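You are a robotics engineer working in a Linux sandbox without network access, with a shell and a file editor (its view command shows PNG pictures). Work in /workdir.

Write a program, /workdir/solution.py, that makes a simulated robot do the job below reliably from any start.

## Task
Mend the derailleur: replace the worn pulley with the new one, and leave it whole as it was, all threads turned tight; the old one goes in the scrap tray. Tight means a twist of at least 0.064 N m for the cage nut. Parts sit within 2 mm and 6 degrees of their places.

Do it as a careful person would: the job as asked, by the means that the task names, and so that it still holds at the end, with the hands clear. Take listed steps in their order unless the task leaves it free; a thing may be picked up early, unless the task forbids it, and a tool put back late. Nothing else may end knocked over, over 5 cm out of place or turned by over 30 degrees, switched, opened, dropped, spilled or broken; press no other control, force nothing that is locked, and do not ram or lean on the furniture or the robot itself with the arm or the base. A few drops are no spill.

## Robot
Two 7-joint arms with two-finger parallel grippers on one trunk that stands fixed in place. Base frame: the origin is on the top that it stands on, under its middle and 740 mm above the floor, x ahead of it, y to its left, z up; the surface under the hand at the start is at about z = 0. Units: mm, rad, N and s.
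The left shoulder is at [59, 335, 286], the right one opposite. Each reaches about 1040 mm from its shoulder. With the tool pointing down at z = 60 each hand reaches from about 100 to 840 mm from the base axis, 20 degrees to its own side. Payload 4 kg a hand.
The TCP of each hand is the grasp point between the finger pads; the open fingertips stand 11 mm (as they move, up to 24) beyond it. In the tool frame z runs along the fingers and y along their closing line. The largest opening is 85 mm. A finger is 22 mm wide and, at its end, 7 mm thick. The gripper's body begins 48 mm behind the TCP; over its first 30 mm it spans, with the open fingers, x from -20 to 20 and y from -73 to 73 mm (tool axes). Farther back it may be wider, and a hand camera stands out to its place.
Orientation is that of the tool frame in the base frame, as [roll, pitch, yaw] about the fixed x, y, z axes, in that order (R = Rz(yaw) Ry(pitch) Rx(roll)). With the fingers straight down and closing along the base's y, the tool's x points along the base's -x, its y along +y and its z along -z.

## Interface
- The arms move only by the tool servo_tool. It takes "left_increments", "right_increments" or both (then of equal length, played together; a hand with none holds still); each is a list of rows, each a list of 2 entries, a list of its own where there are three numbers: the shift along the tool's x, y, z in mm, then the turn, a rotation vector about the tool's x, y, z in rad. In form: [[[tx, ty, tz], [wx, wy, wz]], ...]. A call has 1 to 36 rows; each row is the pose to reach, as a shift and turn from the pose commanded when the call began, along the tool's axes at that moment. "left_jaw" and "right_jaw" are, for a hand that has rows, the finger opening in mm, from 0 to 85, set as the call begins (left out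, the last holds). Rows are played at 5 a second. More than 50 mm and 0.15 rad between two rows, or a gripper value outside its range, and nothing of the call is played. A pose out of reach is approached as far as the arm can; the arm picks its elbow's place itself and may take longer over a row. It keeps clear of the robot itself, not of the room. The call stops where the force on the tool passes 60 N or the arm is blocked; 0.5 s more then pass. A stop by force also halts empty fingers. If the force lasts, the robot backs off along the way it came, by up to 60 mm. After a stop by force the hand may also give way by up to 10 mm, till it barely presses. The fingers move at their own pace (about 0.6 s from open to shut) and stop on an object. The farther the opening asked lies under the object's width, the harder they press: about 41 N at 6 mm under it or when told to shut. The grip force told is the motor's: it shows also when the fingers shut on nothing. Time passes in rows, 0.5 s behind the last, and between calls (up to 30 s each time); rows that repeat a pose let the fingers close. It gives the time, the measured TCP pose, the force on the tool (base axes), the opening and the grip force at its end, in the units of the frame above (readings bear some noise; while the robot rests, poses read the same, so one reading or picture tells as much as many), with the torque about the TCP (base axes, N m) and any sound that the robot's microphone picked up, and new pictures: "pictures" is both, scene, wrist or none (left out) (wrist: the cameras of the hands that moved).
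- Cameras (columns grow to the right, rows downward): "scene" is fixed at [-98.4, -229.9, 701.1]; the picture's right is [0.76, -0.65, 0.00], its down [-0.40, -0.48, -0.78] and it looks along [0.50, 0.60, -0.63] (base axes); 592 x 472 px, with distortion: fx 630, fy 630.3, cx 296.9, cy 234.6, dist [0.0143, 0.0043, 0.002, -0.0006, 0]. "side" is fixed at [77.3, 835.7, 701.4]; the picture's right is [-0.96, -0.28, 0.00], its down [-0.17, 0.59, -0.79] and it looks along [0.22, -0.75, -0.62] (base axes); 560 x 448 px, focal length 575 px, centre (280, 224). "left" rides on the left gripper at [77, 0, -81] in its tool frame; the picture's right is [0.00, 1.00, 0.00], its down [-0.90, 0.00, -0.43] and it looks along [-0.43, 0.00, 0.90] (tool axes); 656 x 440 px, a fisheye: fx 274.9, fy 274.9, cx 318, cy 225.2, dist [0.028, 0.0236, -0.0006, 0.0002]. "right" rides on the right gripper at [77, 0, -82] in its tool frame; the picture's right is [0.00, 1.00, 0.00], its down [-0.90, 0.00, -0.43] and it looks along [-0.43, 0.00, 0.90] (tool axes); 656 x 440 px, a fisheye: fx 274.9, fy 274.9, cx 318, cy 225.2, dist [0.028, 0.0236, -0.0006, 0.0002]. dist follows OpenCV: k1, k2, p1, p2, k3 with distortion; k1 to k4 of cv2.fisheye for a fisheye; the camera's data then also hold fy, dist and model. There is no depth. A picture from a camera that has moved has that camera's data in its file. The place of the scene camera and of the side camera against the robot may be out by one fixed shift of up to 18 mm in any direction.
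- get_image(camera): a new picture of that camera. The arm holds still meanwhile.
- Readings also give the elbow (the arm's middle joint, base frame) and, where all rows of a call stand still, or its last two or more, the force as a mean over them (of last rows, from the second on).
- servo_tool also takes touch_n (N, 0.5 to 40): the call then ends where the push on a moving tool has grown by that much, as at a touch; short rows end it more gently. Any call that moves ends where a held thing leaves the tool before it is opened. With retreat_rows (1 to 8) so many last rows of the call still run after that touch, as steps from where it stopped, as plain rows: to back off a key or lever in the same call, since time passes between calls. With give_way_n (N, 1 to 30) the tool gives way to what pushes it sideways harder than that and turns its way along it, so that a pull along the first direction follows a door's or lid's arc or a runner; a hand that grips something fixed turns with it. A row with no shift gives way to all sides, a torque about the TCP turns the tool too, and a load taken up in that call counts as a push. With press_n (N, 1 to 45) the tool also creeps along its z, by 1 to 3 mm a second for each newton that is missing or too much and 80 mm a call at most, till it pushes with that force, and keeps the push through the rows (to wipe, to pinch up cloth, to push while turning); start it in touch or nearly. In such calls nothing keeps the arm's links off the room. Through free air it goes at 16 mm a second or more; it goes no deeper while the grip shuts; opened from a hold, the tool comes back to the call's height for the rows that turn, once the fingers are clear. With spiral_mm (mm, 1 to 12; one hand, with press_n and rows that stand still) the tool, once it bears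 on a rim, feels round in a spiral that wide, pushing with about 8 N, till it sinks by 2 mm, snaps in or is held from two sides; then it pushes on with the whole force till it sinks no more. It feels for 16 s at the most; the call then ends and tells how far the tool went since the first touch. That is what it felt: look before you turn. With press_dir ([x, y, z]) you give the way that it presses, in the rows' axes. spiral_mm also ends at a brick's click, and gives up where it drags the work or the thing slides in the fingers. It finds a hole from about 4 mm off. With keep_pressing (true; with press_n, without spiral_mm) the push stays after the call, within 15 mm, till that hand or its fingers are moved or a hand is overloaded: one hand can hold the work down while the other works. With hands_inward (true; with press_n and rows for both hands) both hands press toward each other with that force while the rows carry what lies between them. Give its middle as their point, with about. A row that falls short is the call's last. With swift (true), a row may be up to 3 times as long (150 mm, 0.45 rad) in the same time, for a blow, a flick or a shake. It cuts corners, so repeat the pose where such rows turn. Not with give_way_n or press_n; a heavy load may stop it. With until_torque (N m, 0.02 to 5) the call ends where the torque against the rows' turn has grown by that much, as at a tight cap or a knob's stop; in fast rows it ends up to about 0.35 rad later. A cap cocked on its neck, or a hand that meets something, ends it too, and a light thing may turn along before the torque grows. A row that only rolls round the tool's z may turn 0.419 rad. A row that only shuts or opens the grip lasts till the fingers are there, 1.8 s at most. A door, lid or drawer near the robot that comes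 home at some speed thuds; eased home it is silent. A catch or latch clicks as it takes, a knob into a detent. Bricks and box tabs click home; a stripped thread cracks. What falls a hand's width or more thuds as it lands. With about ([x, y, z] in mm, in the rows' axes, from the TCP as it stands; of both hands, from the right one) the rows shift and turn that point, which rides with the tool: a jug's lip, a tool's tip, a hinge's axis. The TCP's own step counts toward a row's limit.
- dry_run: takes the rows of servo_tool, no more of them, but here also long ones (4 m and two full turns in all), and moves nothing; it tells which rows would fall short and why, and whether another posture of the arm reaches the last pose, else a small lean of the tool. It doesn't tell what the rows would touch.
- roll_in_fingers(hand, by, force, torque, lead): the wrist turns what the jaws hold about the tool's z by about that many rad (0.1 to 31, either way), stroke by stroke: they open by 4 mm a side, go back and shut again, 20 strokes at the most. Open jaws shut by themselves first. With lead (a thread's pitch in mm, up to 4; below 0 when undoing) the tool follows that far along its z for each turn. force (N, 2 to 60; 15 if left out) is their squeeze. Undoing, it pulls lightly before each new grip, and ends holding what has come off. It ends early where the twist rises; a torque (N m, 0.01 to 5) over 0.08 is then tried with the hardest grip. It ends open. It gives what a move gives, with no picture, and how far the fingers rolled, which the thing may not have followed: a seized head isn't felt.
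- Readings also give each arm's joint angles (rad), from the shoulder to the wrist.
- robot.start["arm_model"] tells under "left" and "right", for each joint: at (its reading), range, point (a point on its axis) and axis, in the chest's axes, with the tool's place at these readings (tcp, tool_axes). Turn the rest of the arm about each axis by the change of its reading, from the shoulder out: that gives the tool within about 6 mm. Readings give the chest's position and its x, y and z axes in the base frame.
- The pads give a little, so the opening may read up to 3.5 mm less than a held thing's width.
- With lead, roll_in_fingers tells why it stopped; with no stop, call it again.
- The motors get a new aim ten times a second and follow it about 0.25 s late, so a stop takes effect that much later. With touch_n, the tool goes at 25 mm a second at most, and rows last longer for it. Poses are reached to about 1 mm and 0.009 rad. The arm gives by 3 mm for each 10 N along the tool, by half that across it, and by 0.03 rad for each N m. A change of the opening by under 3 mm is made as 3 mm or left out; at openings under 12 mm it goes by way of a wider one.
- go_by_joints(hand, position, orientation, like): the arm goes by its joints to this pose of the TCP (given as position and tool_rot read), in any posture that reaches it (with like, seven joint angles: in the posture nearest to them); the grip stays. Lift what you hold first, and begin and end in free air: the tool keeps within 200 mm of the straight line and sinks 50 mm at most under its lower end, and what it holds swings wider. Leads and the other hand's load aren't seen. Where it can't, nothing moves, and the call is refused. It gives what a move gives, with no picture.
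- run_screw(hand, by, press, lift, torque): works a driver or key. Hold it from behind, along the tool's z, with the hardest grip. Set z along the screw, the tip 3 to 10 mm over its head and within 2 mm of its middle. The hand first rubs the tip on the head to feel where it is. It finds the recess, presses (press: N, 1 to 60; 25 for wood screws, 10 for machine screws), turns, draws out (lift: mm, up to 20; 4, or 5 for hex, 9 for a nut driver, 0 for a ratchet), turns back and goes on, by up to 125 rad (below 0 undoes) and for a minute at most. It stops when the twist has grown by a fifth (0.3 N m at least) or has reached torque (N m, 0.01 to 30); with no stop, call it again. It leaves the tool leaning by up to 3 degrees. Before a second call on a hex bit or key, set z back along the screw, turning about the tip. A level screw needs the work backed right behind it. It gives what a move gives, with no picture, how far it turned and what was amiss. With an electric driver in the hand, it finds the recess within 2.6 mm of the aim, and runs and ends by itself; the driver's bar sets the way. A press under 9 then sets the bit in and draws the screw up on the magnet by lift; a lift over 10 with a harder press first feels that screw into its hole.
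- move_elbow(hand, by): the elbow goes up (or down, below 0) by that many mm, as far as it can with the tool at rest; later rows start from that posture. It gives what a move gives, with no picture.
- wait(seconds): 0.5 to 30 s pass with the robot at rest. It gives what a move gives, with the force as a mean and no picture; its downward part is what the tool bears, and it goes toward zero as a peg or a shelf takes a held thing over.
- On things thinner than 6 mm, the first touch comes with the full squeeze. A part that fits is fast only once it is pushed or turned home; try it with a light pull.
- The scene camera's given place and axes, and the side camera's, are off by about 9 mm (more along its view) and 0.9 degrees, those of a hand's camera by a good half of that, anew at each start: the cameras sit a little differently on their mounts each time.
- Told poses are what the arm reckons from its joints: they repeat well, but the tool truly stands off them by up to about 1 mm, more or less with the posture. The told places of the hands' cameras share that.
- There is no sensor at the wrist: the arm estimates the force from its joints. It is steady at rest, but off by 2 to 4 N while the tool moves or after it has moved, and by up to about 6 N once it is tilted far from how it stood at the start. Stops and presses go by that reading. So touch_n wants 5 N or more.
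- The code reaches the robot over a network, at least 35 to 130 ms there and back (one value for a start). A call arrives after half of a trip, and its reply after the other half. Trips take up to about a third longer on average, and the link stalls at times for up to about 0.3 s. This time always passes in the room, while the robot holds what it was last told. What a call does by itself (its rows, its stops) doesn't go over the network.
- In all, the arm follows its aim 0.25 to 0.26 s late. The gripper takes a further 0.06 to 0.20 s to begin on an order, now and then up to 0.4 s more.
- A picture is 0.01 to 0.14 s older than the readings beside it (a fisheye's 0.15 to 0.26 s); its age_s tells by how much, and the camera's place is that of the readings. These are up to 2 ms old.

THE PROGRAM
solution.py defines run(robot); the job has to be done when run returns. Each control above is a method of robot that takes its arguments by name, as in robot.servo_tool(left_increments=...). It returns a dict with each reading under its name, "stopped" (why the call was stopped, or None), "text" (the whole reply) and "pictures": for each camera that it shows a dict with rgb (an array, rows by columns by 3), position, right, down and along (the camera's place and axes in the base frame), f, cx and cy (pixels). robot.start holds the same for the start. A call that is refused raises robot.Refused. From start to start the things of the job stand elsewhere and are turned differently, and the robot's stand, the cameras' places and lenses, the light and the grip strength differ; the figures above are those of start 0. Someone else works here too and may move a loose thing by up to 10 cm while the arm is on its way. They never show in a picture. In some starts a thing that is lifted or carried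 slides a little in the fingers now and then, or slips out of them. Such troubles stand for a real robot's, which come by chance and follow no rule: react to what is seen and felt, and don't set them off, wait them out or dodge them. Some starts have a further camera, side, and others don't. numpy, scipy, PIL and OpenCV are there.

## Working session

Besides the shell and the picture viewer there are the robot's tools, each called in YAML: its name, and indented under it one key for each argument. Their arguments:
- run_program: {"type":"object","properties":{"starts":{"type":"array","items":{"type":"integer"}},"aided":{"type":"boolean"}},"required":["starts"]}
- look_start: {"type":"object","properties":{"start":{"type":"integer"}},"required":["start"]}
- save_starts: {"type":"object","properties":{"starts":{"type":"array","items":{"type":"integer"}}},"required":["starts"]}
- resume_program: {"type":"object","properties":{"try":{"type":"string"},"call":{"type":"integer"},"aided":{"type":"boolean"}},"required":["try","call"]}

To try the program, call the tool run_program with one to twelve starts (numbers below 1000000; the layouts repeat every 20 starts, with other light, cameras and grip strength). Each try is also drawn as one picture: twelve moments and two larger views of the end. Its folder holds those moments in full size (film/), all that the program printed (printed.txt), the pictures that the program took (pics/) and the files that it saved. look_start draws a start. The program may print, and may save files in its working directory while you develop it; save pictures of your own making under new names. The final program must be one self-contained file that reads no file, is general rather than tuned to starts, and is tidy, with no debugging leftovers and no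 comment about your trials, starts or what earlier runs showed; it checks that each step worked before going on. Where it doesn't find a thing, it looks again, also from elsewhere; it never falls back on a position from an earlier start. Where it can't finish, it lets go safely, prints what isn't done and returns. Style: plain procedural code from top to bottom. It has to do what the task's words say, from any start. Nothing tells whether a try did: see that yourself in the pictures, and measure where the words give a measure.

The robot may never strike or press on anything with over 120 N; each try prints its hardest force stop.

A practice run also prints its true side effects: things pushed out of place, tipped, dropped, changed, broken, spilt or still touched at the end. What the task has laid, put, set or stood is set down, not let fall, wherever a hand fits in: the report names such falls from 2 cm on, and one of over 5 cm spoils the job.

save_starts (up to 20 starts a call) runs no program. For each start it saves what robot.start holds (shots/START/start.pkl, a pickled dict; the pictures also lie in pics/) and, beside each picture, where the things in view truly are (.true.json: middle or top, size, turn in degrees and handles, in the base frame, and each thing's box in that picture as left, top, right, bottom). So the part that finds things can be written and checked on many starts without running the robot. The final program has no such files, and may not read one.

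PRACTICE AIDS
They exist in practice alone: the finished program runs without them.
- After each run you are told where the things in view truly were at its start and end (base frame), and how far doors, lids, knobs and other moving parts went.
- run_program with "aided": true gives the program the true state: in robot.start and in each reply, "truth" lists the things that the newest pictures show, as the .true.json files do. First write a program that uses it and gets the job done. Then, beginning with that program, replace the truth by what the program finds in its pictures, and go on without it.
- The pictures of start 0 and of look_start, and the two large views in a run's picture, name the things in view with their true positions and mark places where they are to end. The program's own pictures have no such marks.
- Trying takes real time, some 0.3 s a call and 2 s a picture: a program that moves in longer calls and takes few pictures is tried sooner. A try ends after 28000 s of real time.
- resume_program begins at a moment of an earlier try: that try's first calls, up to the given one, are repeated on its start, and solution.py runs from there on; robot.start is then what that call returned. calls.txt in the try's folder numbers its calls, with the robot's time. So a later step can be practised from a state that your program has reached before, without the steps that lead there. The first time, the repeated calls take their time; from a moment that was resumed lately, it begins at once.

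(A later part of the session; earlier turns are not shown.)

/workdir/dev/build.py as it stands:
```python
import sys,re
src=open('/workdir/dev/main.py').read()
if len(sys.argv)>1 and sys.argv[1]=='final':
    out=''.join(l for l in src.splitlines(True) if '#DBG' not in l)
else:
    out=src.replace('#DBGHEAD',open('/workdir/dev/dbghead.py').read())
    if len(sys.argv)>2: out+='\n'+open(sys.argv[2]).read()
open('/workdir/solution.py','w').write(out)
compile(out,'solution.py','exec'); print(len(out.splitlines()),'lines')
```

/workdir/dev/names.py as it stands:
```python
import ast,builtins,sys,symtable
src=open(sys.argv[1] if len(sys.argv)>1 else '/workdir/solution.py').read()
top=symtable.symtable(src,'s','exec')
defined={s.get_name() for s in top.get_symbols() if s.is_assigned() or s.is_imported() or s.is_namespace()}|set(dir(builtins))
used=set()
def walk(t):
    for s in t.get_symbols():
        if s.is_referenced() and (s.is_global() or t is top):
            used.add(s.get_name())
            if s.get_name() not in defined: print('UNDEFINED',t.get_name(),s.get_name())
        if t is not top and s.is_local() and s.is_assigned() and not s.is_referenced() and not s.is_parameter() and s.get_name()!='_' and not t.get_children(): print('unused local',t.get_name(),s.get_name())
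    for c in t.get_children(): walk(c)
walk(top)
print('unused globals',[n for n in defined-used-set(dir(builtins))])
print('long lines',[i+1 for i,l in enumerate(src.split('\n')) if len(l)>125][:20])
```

run_program:
  starts: [220,221,223,224,226,230,231,233]
  aided: true

```text
start 220: the program ran to its end; ended at 1439 s after 956 calls; force stops 0; side effects: none; picture: runs/028_start220/film.png
truly, at the start (base frame, mm): pulley middle [205.0, 180.0, 21.0], turned -90.0 degrees; dust shield middle [315.0, 268.0, 88.0], turned -90.0 degrees; pulley middle [315.0, 268.0, 82.0], turned -90.0 degrees; outer cage plate middle [315.0, 300.0, 92.0], turned -90.0 degrees; cage nut middle [315.0, 332.0, 98.0], turned -90.0 degrees; cage nut middle [315.0, 268.0, 98.0], turned -90.0 degrees; worn pulley middle [315.0, 332.0, 82.0], turned -90.0 degrees; scrap tray top [325.0, 142.0, 13.0], turned -90.0 degrees; pedal cage frame middle [385.0, -5.0, 65.0], turned -90.0 degrees; outer end plate middle [315.0, -5.0, 20.0], turned -90.0 degrees; tread block middle [390.0, -102.0, 53.0], turned -90.0 degrees; scrap tray middle [325.0, 142.0, 22.0], turned -90.0 degrees; tread block middle [310.0, -102.0, 53.0], turned -90.0 degrees; black dust cap middle [248.0, -5.0, 22.0], turned -90.0 degrees; block board middle [290.0, -40.0, 14.0], turned -90.0 degrees; chrome barrel middle [245.0, -102.0, 52.0], turned -90.0 degrees
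truly, at the end (base frame, mm): pulley middle [205.0, 179.0, 21.0], turned -90.0 degrees; dust shield middle [315.0, 268.0, 88.0], turned -90.0 degrees; pulley middle [315.0, 267.0, 82.0], turned -90.0 degrees; outer cage plate middle [315.0, 299.0, 92.0], turned -90.0 degrees; cage nut middle [359.0, 396.0, 14.0], turned -90.0 degrees; cage nut middle [299.0, 444.0, 14.0], turned -107.0 degrees; worn pulley middle [315.0, 331.0, 82.0], turned -90.0 degrees; scrap tray top [325.0, 142.0, 13.0], turned -90.0 degrees; derailleur stand middle [315.0, 295.0, 56.0], turned -90.0 degrees; derailleur board middle [300.0, 300.0, 11.0], turned -90.0 degrees; scrap tray middle [325.0, 142.0, 22.0], turned -90.0 degrees; derailleur leaflet middle [560.0, 312.0, 133.0], turned -90.0 degrees; pedal cage frame middle [385.0, -5.0, 65.0], turned -90.0 degrees; outer end plate middle [315.0, -5.0, 20.0], turned -90.0 degrees; brass block nut middle [190.0, 25.0, 21.0], turned -90.0 degrees; black dust cap middle [248.0, -5.0, 22.0], turned -90.0 degrees
first  park t- (64,178,15 t90 e3) f+ t- (94,-39,15 t90 e2) f+
second park t- (-44,215,15 t90 e2) f+
first  park t- (53,156,14 t90 e1) f+ t- (106,-79,14 t90 e1) f+
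dust s put_ t- none t- none
ALL OK

start 221: the program ran to its end; ended at 1570 s after 1046 calls; force stops 0; side effects: none; picture: runs/028_start221/film.png
truly, at the start (base frame, mm): dust shield middle [365.0, 82.0, 77.0], turned -90.0 degrees; dust shield middle [365.0, 82.0, 88.0], turned -90.0 degrees; pulley middle [255.0, -70.0, 21.0], turned -90.0 degrees; dust shield middle [365.0, 18.0, 77.0], turned -90.0 degrees; pulley middle [365.0, 18.0, 82.0], turned -90.0 degrees; outer cage plate middle [365.0, 50.0, 92.0], turned -90.0 degrees; cage nut middle [365.0, 82.0, 98.0], turned -90.0 degrees; cage nut middle [365.0, 18.0, 98.0], turned -90.0 degrees; worn pulley middle [365.0, 82.0, 82.0], turned -90.0 degrees; scrap tray top [375.0, -108.0, 13.0], turned -90.0 degrees; pedal cage frame middle [435.0, -255.0, 65.0], turned -90.0 degrees; scrap tray middle [375.0, -108.0, 22.0], turned -90.0 degrees; derailleur leaflet middle [618.0, 85.0, 133.0], turned -90.0 degrees; outer end plate middle [365.0, -255.0, 20.0], turned -90.0 degrees; derailleur stand middle [365.0, 45.0, 56.0], turned -90.0 degrees; tread block middle [440.0, -352.0, 53.0], turned -90.0 degrees
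truly, at the end (base frame, mm): dust shield middle [364.0, 81.0, 77.0], turned -90.0 degrees; dust shield middle [364.0, 81.0, 88.0], turned -90.0 degrees; pulley middle [255.0, -71.0, 21.0], turned -90.0 degrees; dust shield middle [364.0, 17.0, 88.0], turned -86.0 degrees; pulley middle [364.0, 17.0, 82.0], turned -90.0 degrees; outer cage plate middle [364.0, 50.0, 92.0], turned -90.0 degrees; cage nut middle [280.0, 54.0, 14.0], turned -120.0 degrees; cage nut middle [405.0, 147.0, 14.0], turned -30.0 degrees; worn pulley middle [364.0, 81.0, 82.0], turned -92.0 degrees; scrap tray top [375.0, -108.0, 13.0], turned -90.0 degrees; derailleur stand middle [364.0, 45.0, 56.0], turned -90.0 degrees; derailleur board middle [350.0, 50.0, 11.0], turned -90.0 degrees; scrap tray middle [375.0, -108.0, 22.0], turned -90.0 degrees; derailleur leaflet middle [618.0, 85.0, 133.0], turned -90.0 degrees; pedal cage frame middle [435.0, -255.0, 65.0], turned -90.0 degrees; outer end plate middle [365.0, -255.0, 20.0], turned -90.0 degrees
first  park t- (-176,-23,4 t90 e1) f+ t- (-86,149,14 t90 e0) f- (-132,139,14 t90 e0) f+
second park t- (26,186,15 t180 e3) f+
first  park t- (-171,-6,4 t0 e0) f+ t- (-84,145,14 t90 e1) f+
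dust s put_ t- none t- none
ALL OK

start 223: the program ran to its end; ended at 1426 s after 961 calls; force stops 0; side effects: none; picture: runs/028_start223/film.png
truly, at the start (base frame, mm): dust shield middle [315.0, 382.0, 88.0], turned -90.0 degrees; pulley middle [205.0, 230.0, 21.0], turned -90.0 degrees; dust shield middle [315.0, 318.0, 88.0], turned -90.0 degrees; pulley middle [315.0, 318.0, 82.0], turned -90.0 degrees; outer cage plate middle [315.0, 350.0, 92.0], turned -90.0 degrees; cage nut middle [315.0, 382.0, 98.0], turned -90.0 degrees; cage nut middle [315.0, 318.0, 98.0], turned -90.0 degrees; worn pulley middle [315.0, 382.0, 82.0], turned -90.0 degrees; scrap tray top [325.0, 192.0, 13.0], turned -90.0 degrees; pedal cage frame middle [385.0, 45.0, 65.0], turned -90.0 degrees; tread block middle [390.0, -52.0, 53.0], turned -90.0 degrees; tread block middle [310.0, -52.0, 53.0], turned -90.0 degrees; outer end plate middle [315.0, 45.0, 20.0], turned -90.0 degrees; chrome barrel middle [245.0, -52.0, 52.0], turned -90.0 degrees; derailleur leaflet middle [566.0, 344.0, 133.0], turned -92.0 degrees; derailleur stand middle [315.0, 345.0, 56.0], turned -90.0 degrees
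truly, at the end (base frame, mm): dust shield middle [315.0, 382.0, 88.0], turned -88.0 degrees; pulley middle [205.0, 229.0, 21.0], turned -90.0 degrees; dust shield middle [315.0, 318.0, 88.0], turned -90.0 degrees; pulley middle [315.0, 317.0, 82.0], turned -90.0 degrees; outer cage plate middle [315.0, 350.0, 92.0], turned -90.0 degrees; cage nut middle [347.0, 438.0, 14.0], turned -29.0 degrees; cage nut middle [338.0, 507.0, 14.0], turned -45.0 degrees; worn pulley middle [315.0, 381.0, 82.0], turned -90.0 degrees; scrap tray top [325.0, 192.0, 13.0], turned -90.0 degrees; derailleur stand middle [315.0, 345.0, 56.0], turned -90.0 degrees; derailleur board middle [300.0, 350.0, 11.0], turned -90.0 degrees; scrap tray middle [325.0, 192.0, 22.0], turned -90.0 degrees; derailleur leaflet middle [566.0, 344.0, 133.0], turned -92.0 degrees; pedal cage frame middle [385.0, 45.0, 65.0], turned -90.0 degrees; outer end plate middle [315.0, 45.0, 20.0], turned -90.0 degrees; brass block nut middle [190.0, 75.0, 21.0], turned -90.0 degrees
first  park t- (57,151,15 t90 e3) f+
second park t- (45,124,14 t90 e2) f+
first  park t- (35,164,15 t90 e2) f- (35,163,15 t90 e3) f- (36,179,14 t90 e2) f+
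dust s put_ t- none t- none
ALL OK

start 224: the program ran to its end; ended at 1390 s after 935 calls; force stops 0; side effects: none; picture: runs/028_start224/film.png
truly, at the start (base frame, mm): dust shield middle [365.0, 82.0, 88.0], turned -90.0 degrees; pulley middle [255.0, -70.0, 21.0], turned -90.0 degrees; dust shield middle [365.0, 18.0, 88.0], turned -90.0 degrees; pulley middle [365.0, 18.0, 82.0], turned -90.0 degrees; outer cage plate middle [365.0, 50.0, 92.0], turned -90.0 degrees; cage nut middle [365.0, 82.0, 98.0], turned -90.0 degrees; cage nut middle [365.0, 18.0, 98.0], turned -90.0 degrees; worn pulley middle [365.0, 82.0, 82.0], turned -90.0 degrees; scrap tray top [375.0, -108.0, 13.0], turned -90.0 degrees; pedal cage frame middle [435.0, -255.0, 65.0], turned -90.0 degrees; derailleur leaflet middle [613.0, 65.0, 133.0], turned -91.0 degrees; scrap tray middle [375.0, -108.0, 22.0], turned -90.0 degrees; outer end plate middle [365.0, -255.0, 20.0], turned -90.0 degrees; tread block middle [440.0, -352.0, 53.0], turned -90.0 degrees; derailleur stand middle [365.0, 45.0, 56.0], turned -90.0 degrees; black dust cap middle [298.0, -255.0, 22.0], turned -90.0 degrees
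truly, at the end (base frame, mm): dust shield middle [364.0, 81.0, 88.0], turned -91.0 degrees; pulley middle [255.0, -71.0, 21.0], turned -90.0 degrees; dust shield middle [364.0, 17.0, 88.0], turned -90.0 degrees; pulley middle [364.0, 17.0, 82.0], turned -90.0 degrees; outer cage plate middle [364.0, 50.0, 92.0], turned -90.0 degrees; cage nut middle [279.0, 54.0, 14.0], turned 58.0 degrees; cage nut middle [360.0, 140.0, 14.0], turned 90.0 degrees; worn pulley middle [364.0, 81.0, 82.0], turned -89.0 degrees; scrap tray top [375.0, -109.0, 13.0], turned -90.0 degrees; derailleur stand middle [364.0, 45.0, 56.0], turned -90.0 degrees; derailleur board middle [350.0, 49.0, 11.0], turned -90.0 degrees; scrap tray middle [375.0, -109.0, 22.0], turned -90.0 degrees; derailleur leaflet middle [613.0, 65.0, 133.0], turned -91.0 degrees; pedal cage frame middle [435.0, -255.0, 65.0], turned -90.0 degrees; outer end plate middle [365.0, -255.0, 20.0], turned -90.0 degrees; brass block nut middle [240.0, -225.0, 21.0], turned -90.0 degrees
first  park t- (-183,-1,4 t180 e0) f+
second park t- (-90,138,15 t90 e3) f+ t- (-18,159,15 t90 e4) f+
first  park t- (-181,11,4 t90 e2) f+
dust s put_ t- none t- none
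ALL OK

start 226: the program ran to its end; ended at 1445 s after 965 calls; force stops 0; side effects: none; picture: runs/028_start226/film.png
truly, at the start (base frame, mm): dust shield middle [365.0, 332.0, 88.0], turned -90.0 degrees; pulley middle [255.0, 180.0, 21.0], turned -90.0 degrees; dust shield middle [365.0, 268.0, 88.0], turned -90.0 degrees; pulley middle [365.0, 268.0, 82.0], turned -90.0 degrees; outer cage plate middle [365.0, 300.0, 92.0], turned -90.0 degrees; cage nut middle [365.0, 332.0, 98.0], turned -90.0 degrees; cage nut middle [365.0, 268.0, 98.0], turned -90.0 degrees; worn pulley middle [365.0, 332.0, 82.0], turned -90.0 degrees; scrap tray top [359.0, 150.0, 13.0], turned -80.0 degrees; pedal cage frame middle [435.0, -5.0, 65.0], turned -90.0 degrees; tread block middle [360.0, -102.0, 53.0], turned -90.0 degrees; outer end plate middle [365.0, -5.0, 20.0], turned -90.0 degrees; black dust cap middle [298.0, -5.0, 22.0], turned -90.0 degrees; tread block middle [440.0, -102.0, 53.0], turned -90.0 degrees; chrome barrel middle [295.0, -102.0, 52.0], turned -90.0 degrees; scrap tray middle [359.0, 150.0, 22.0], turned -80.0 degrees
truly, at the end (base frame, mm): pulley middle [255.0, 179.0, 21.0], turned -90.0 degrees; dust shield middle [365.0, 267.0, 88.0], turned -90.0 degrees; pulley middle [365.0, 267.0, 82.0], turned -90.0 degrees; outer cage plate middle [365.0, 300.0, 92.0], turned -90.0 degrees; cage nut middle [409.0, 396.0, 14.0], turned -31.0 degrees; cage nut middle [333.0, 441.0, 14.0], turned -133.0 degrees; worn pulley middle [365.0, 331.0, 82.0], turned -90.0 degrees; scrap tray top [359.0, 150.0, 13.0], turned -80.0 degrees; derailleur stand middle [365.0, 295.0, 56.0], turned -90.0 degrees; derailleur board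 middle [350.0, 300.0, 11.0], turned -90.0 degrees; scrap tray middle [359.0, 150.0, 22.0], turned -80.0 degrees; derailleur leaflet middle [614.0, 300.0, 133.0], turned -91.0 degrees; pedal cage frame middle [435.0, -5.0, 65.0], turned -90.0 degrees; outer end plate middle [365.0, -5.0, 20.0], turned -90.0 degrees; brass block nut middle [240.0, 25.0, 21.0], turned -90.0 degrees; tread block middle [360.0, -102.0, 53.0], turned -90.0 degrees
first  park t- (-7,90,15 t90 e1) f+
second park t- (-33,101,15 t0 e2) f+ t- (-95,-177,15 t0 e2) f+
first  park t- (34,189,15 t180 e2) f+
dust s put_ t- none t- none
cage p put_ t- (83,-87,14 t0 e3) f+
ALL OK

start 230: the program ran to its end; ended at 1991 s after 1236 calls; force stops 0; side effects: none; picture: runs/028_start230/film.png
truly, at the start (base frame, mm): dust shield middle [365.0, 432.0, 88.0], turned -90.0 degrees; pulley middle [255.0, 280.0, 21.0], turned -90.0 degrees; dust shield middle [365.0, 368.0, 88.0], turned -90.0 degrees; pulley middle [365.0, 368.0, 82.0], turned -90.0 degrees; outer cage plate middle [365.0, 400.0, 92.0], turned -90.0 degrees; cage nut middle [365.0, 432.0, 98.0], turned -90.0 degrees; cage nut middle [365.0, 368.0, 98.0], turned -90.0 degrees; worn pulley middle [365.0, 432.0, 82.0], turned -90.0 degrees; scrap tray top [375.0, 242.0, 13.0], turned -90.0 degrees; tread block middle [360.0, -2.0, 53.0], turned -90.0 degrees; tread block middle [440.0, -2.0, 53.0], turned -90.0 degrees; chrome barrel middle [295.0, -2.0, 52.0], turned -90.0 degrees; pedal cage frame middle [435.0, 95.0, 65.0], turned -90.0 degrees; outer end plate middle [365.0, 95.0, 20.0], turned -90.0 degrees; black dust cap middle [298.0, 95.0, 22.0], turned -90.0 degrees; block board middle [340.0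, 60.0, 14.0], turned -90.0 degrees
truly, at the end (base frame, mm): dust shield middle [365.0, 431.0, 88.0], turned -99.0 degrees; pulley middle [255.0, 279.0, 21.0], turned -90.0 degrees; dust shield middle [365.0, 368.0, 88.0], turned -90.0 degrees; pulley middle [365.0, 367.0, 82.0], turned -90.0 degrees; outer cage plate middle [365.0, 400.0, 92.0], turned -91.0 degrees; cage nut middle [288.0, 480.0, 14.0], turned -105.0 degrees; cage nut middle [409.0, 497.0, 14.0], turned 89.0 degrees; worn pulley middle [365.0, 431.0, 82.0], turned -90.0 degrees; scrap tray top [379.0, 242.0, 13.0], turned -88.0 degrees; derailleur stand middle [365.0, 395.0, 56.0], turned -90.0 degrees; derailleur board middle [350.0, 400.0, 11.0], turned -90.0 degrees; scrap tray middle [379.0, 242.0, 22.0], turned -88.0 degrees; derailleur leaflet middle [615.0, 388.0, 133.0], turned -88.0 degrees; pedal cage frame middle [435.0, 95.0, 65.0], turned -90.0 degrees; outer end plate middle [365.0, 95.0, 20.0], turned -90.0 degrees; brass block nut middle [240.0, 125.0, 21.0], turned -90.0 degrees
first  park t- (-104,149,14 t27 e1) f+
second park t- (38,199,14 t180 e1) f+ t- (-85,-176,14 t180 e2) f+ t- (-85,-176,14 t180 e3) f+
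first  park t- (-108,121,13 t90 e1) L f- (-81,-293,8 t90 e7) f- (-78,-281,18 t90 e11) L f- (-181,-270,5 t90 e2) L f- (-74,-207,14 t90 e2) L f- (-54,-204,16 t90 e3) f+ t- (-86,-174,14 t90 e2) f+
dust s put_ t- none t- none
ALL OK

start 231: the program ran to its end; ended at 1888 s after 1223 calls; force stops 0; side effects: none; picture: runs/028_start231/film.png
truly, at the start (base frame, mm): dust shield middle [315.0, 432.0, 88.0], turned -90.0 degrees; pulley middle [205.0, 280.0, 21.0], turned -90.0 degrees; dust shield middle [315.0, 368.0, 88.0], turned -90.0 degrees; pulley middle [315.0, 368.0, 82.0], turned -90.0 degrees; outer cage plate middle [315.0, 400.0, 92.0], turned -90.0 degrees; cage nut middle [315.0, 432.0, 98.0], turned -90.0 degrees; cage nut middle [315.0, 368.0, 98.0], turned -90.0 degrees; worn pulley middle [315.0, 432.0, 82.0], turned -90.0 degrees; scrap tray top [325.0, 242.0, 13.0], turned -90.0 degrees; derailleur leaflet middle [563.0, 399.0, 133.0], turned -90.0 degrees; tread block middle [390.0, -2.0, 53.0], turned -90.0 degrees; tread block middle [310.0, -2.0, 53.0], turned -90.0 degrees; derailleur stand middle [315.0, 395.0, 56.0], turned -90.0 degrees; pedal cage frame middle [385.0, 95.0, 65.0], turned -90.0 degrees; chrome barrel middle [245.0, -2.0, 52.0], turned -90.0 degrees; derailleur board middle [300.0, 400.0, 11.0], turned -90.0 degrees
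truly, at the end (base frame, mm): dust shield middle [395.0, 400.0, 11.0], turned -180.0 degrees; pulley middle [205.0, 279.0, 21.0], turned -90.0 degrees; dust shield middle [315.0, 368.0, 88.0], turned -90.0 degrees; pulley middle [315.0, 367.0, 82.0], turned -90.0 degrees; outer cage plate middle [222.0, 552.0, 11.0], turned -90.0 degrees; cage nut middle [358.0, 500.0, 14.0], turned 90.0 degrees; cage nut middle [399.0, 485.0, 15.0], turned -179.0 degrees; worn pulley middle [315.0, 431.0, 82.0], turned -90.0 degrees; scrap tray top [325.0, 242.0, 13.0], turned -90.0 degrees; derailleur stand middle [315.0, 395.0, 56.0], turned -90.0 degrees; derailleur board middle [300.0, 400.0, 11.0], turned -90.0 degrees; scrap tray middle [325.0, 242.0, 22.0], turned -90.0 degrees; derailleur leaflet middle [563.0, 399.0, 133.0], turned -90.0 degrees; tread block middle [390.0, -2.0, 53.0], turned -90.0 degrees; tread block middle [310.0, -2.0, 53.0], turned -90.0 degrees; pedal cage frame middle [385.0, 95.0, 65.0], turned -90.0 degrees
second park L t- (-20,142,15 t0 e2) f+
first  park t- (-15,84,15 t180 e2) f+
second park t- (-60,225,19 t90 e13) f- (-57,225,33 t90 e28) f- (-56,224,49 t90 e44) f- (-53,224,65 t90 e60) f- none t- (-62,226,13 t90 e7) f- (-59,225,28 t90 e23) f- (-56,225,44 t90 e39) f- (-53,224,59 t90 e55) f- (-51,222,74 t90 e69) f- none t- (-61,225,15 t90 e10) f- (-56,226,32 t90 e27) f- (-53,226,47 t90 e42) f- (-52,225,63 t90 e58) f- none t- (-59,227,15 t90 e9) f+
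Not finished Failed('the second cage nut could not be put in its place')

start 233: the program ran to its end; ended at 1638 s after 1065 calls; force stops 0; side effects: none; picture: runs/028_start233/film.png
truly, at the start (base frame, mm): dust shield middle [365.0, 282.0, 77.0], turned -90.0 degrees; dust shield middle [365.0, 282.0, 88.0], turned -90.0 degrees; pulley middle [255.0, 130.0, 21.0], turned -90.0 degrees; pulley middle [365.0, 218.0, 82.0], turned -90.0 degrees; outer cage plate middle [365.0, 250.0, 92.0], turned -90.0 degrees; cage nut middle [365.0, 282.0, 98.0], turned -90.0 degrees; cage nut middle [365.0, 218.0, 98.0], turned -90.0 degrees; worn pulley middle [365.0, 282.0, 82.0], turned -90.0 degrees; scrap tray top [375.0, 92.0, 13.0], turned -90.0 degrees; pedal cage frame middle [435.0, -55.0, 65.0], turned -90.0 degrees; scrap tray middle [375.0, 92.0, 22.0], turned -90.0 degrees; outer end plate middle [365.0, -55.0, 20.0], turned -90.0 degrees; black dust cap middle [298.0, -55.0, 22.0], turned -90.0 degrees; tread block middle [360.0, -152.0, 53.0], turned -90.0 degrees; tread block middle [440.0, -152.0, 53.0], turned -90.0 degrees; chrome barrel middle [295.0, -152.0, 52.0], turned -90.0 degrees
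truly, at the end (base frame, mm): dust shield middle [365.0, 281.0, 77.0], turned -90.0 degrees; dust shield middle [365.0, 281.0, 88.0], turned -19.0 degrees; pulley middle [255.0, 129.0, 21.0], turned -90.0 degrees; dust shield middle [365.0, 217.0, 88.0], turned -89.0 degrees; pulley middle [365.0, 216.0, 82.0], turned -90.0 degrees; outer cage plate middle [365.0, 249.0, 92.0], turned -91.0 degrees; cage nut middle [397.0, 338.0, 14.0], turned 30.0 degrees; cage nut middle [388.0, 397.0, 14.0], turned 112.0 degrees; worn pulley middle [365.0, 280.0, 82.0], turned -90.0 degrees; scrap tray top [376.0, 92.0, 13.0], turned -90.0 degrees; derailleur stand middle [365.0, 244.0, 56.0], turned -90.0 degrees; derailleur board middle [350.0, 249.0, 11.0], turned -90.0 degrees; scrap tray middle [376.0, 92.0, 22.0], turned -90.0 degrees; derailleur leaflet middle [612.0, 272.0, 133.0], turned -90.0 degrees; pedal cage frame middle [435.0, -55.0, 65.0], turned -90.0 degrees; outer end plate middle [365.0, -55.0, 20.0], turned -90.0 degrees
dust s park L t- (-50,-26,33 t0 e0) f+ L t- (-77,-83,12 t0 e1) f+
second park t- (-61,-195,17 t180 e3) f+
first  park t- (35,170,15 t90 e2) f+
dust s put_ t- none t- none
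ALL OK
```

```bash
cd /workdir && python3 dev/build.py final && grep -ciE 'dbg|pickle|truth' solution.py; wc -l solution.py; python3 -m py_compile solution.py && echo compiled; diff dev/final_v9.py solution.py; python3 dev/names.py | tail -1
```

```text
1422 lines
0
1422 solution.py
compiled
7c7
< from itertools import product
---
> from itertools import combinations, product
469c469,470
<     stand = match(view, rectangle(STAND_HALF, 4), job.stand.place, 20, job.stand.turn + np.arange(-0.08, 0.09, 0.02), 1.5)
---
>     turns = job.stand.turn + np.arange(-0.08, 0.09, 0.02)
>     stand = match(view, rectangle(STAND_HALF, 4), job.stand.place, 20, turns, 1.5, yellow_tone)
475,476c476,477
<         spacing = np.linalg.norm(fits[0].place - fits[1].place) / (2 * STUD_OFFSET)
<         if min(fit.score for fit in fits) > least and abs(spacing - 1) < 0.05:
---
>         amiss = np.linalg.norm(fits[1].place - fits[0].place - (tops[1] - tops[0]))
>         if min(fit.score for fit in fits) > least and amiss < 4:
484c485
<     """Find how the camera sits on the hand, so that all its pictures agree. Gives where the nuts stand."""
---
>     """How the camera sits on the hand and where the nuts stand, and by how many pixels the pictures then disagree."""
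488c489
<                   for view, seen in sightings]
---
>                   for view, seen, _ in sightings]
493,496c494
<     if np.median(np.abs(solved.fun)) > 1.0:
<         raise Failed("the camera's pictures of the nuts do not agree")
<     job.mount = solved.x[:6]
<     return solved.x[6:].reshape(2, 2)
---
>     return SimpleNamespace(mount=solved.x[:6], nuts=solved.x[6:].reshape(2, 2), error=np.abs(solved.fun).max())
499,500c497,498
< def calibrate(job):
<     """Learn the height of the plate, how the camera sits on the hand and where the studs are."""
---
> def agreeing_sightings(job):
>     """Look at the nuts from several sides, until five pictures agree; two of them must be taken with the hand turned."""
504,506c502,504
<     for aside, higher, quarter in ((40, 40, 0), (0, 0, 2), (0, 0, 1), (-40, 0, 0), (0, 0, 0),
<                                    (25, 15, 2), (-25, 15, 1), (20, 15, 0), (-25, 15, 2)):
<         view = look_at(job, middle + at(turned([0, aside], yaw), 0), yaw + quarter * round_about,
---
>     for aside, higher, quarters in ((40, 40, 0), (0, 0, 2), (0, 0, 1), (-40, 0, 0), (0, 0, 0), (-25, 15, 1),
>                                     (25, 15, 2), (20, 15, 0), (-25, 15, 2), (25, 25, 1), (-20, 25, 0)):
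>         view = look_at(job, middle + at(turned([0, aside], yaw), 0), yaw + quarters * round_about,
509,514c507,514
<         if tops is not None:
<             sightings.append((view, tops))
<         if len(sightings) == 5:
<             break
<     if len(sightings) < 4:
<         raise Failed("the cage nuts were not seen")
---
>         if tops is None:
>             continue
>         sightings.append((view, tops, quarters > 0))
>         for five in combinations(sightings, 5):
>             if sum(is_turned for *_, is_turned in five) >= 2 and solve_mount(job, five).error < 2:
>                 return five
>     raise Failed("the cage nuts were not seen alike from all sides")
> 
516c516,519
<     fly(job, at(solve_mount(job, sightings).mean(0), 0), yaw, jaw=0)
---
> def calibrate(job):
>     """Learn the height of the plate, how the camera sits on the hand and where the studs are."""
>     sightings = agreeing_sightings(job)
>     fly(job, at(solve_mount(job, sightings).nuts.mean(0), 0), job.stand.turn, jaw=0)
521c524,525
<     nuts = solve_mount(job, sightings)
---
>     solved = solve_mount(job, sightings)
>     job.mount = solved.mount
524c528
<     studs = turned(nuts - job.stand.place[:2], -job.stand.turn)
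---
>     studs = turned(solved.nuts - job.stand.place[:2], -job.stand.turn)
907a912,916
> def end_for_end(job, part, yaw):
>     """Tells whether a grip at this yaw takes the plate the other way round than it came off."""
>     return part is job.parts.plate and np.cos(yaw - whereabouts(job, part)[1]) < 0
> 
> 
913,915c922,924
<     p, R = measured(job)
<     job.held = SimpleNamespace(part=part, offset=R.T @ (place - p) * [1, 0, 1], R=R, lean=yaw_and_lean(job)[1],
<                                width=opening(job), slack=slack)
---
>     (p, R), (yaw, lean) = measured(job), yaw_and_lean(job)
>     job.held = SimpleNamespace(part=part, offset=R.T @ (place - p) * [1, 0, 1], R=R, lean=lean, width=opening(job),
>                                slack=slack, end_for_end=end_for_end(job, part, yaw))
957c966
<             part.place, part.turn = at(p + R @ job.held.offset, place[2]), yaw
---
>             part.place, part.turn = at(p + R @ job.held.offset, place[2]), yaw + np.pi * job.held.end_for_end
997c1006,1007
<     return choose_grip(job, part, [(part.place, yaw, lean, 0, wide(part), 100 * lean + abs(yaw - job.stand.turn))
---
>     return choose_grip(job, part, [(part.place, yaw, lean, 0, wide(part),
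>                                     100 * lean + abs(yaw - job.stand.turn) + 10 * end_for_end(job, part, yaw))
1011c1021
<     part.place, part.turn = first.place - [0, 0, part.thick], first.turn
---
>     part.place, part.turn = first.place - [0, 0, part.thick], nearest(first.turn, np.pi, part.turn)
long lines []
```

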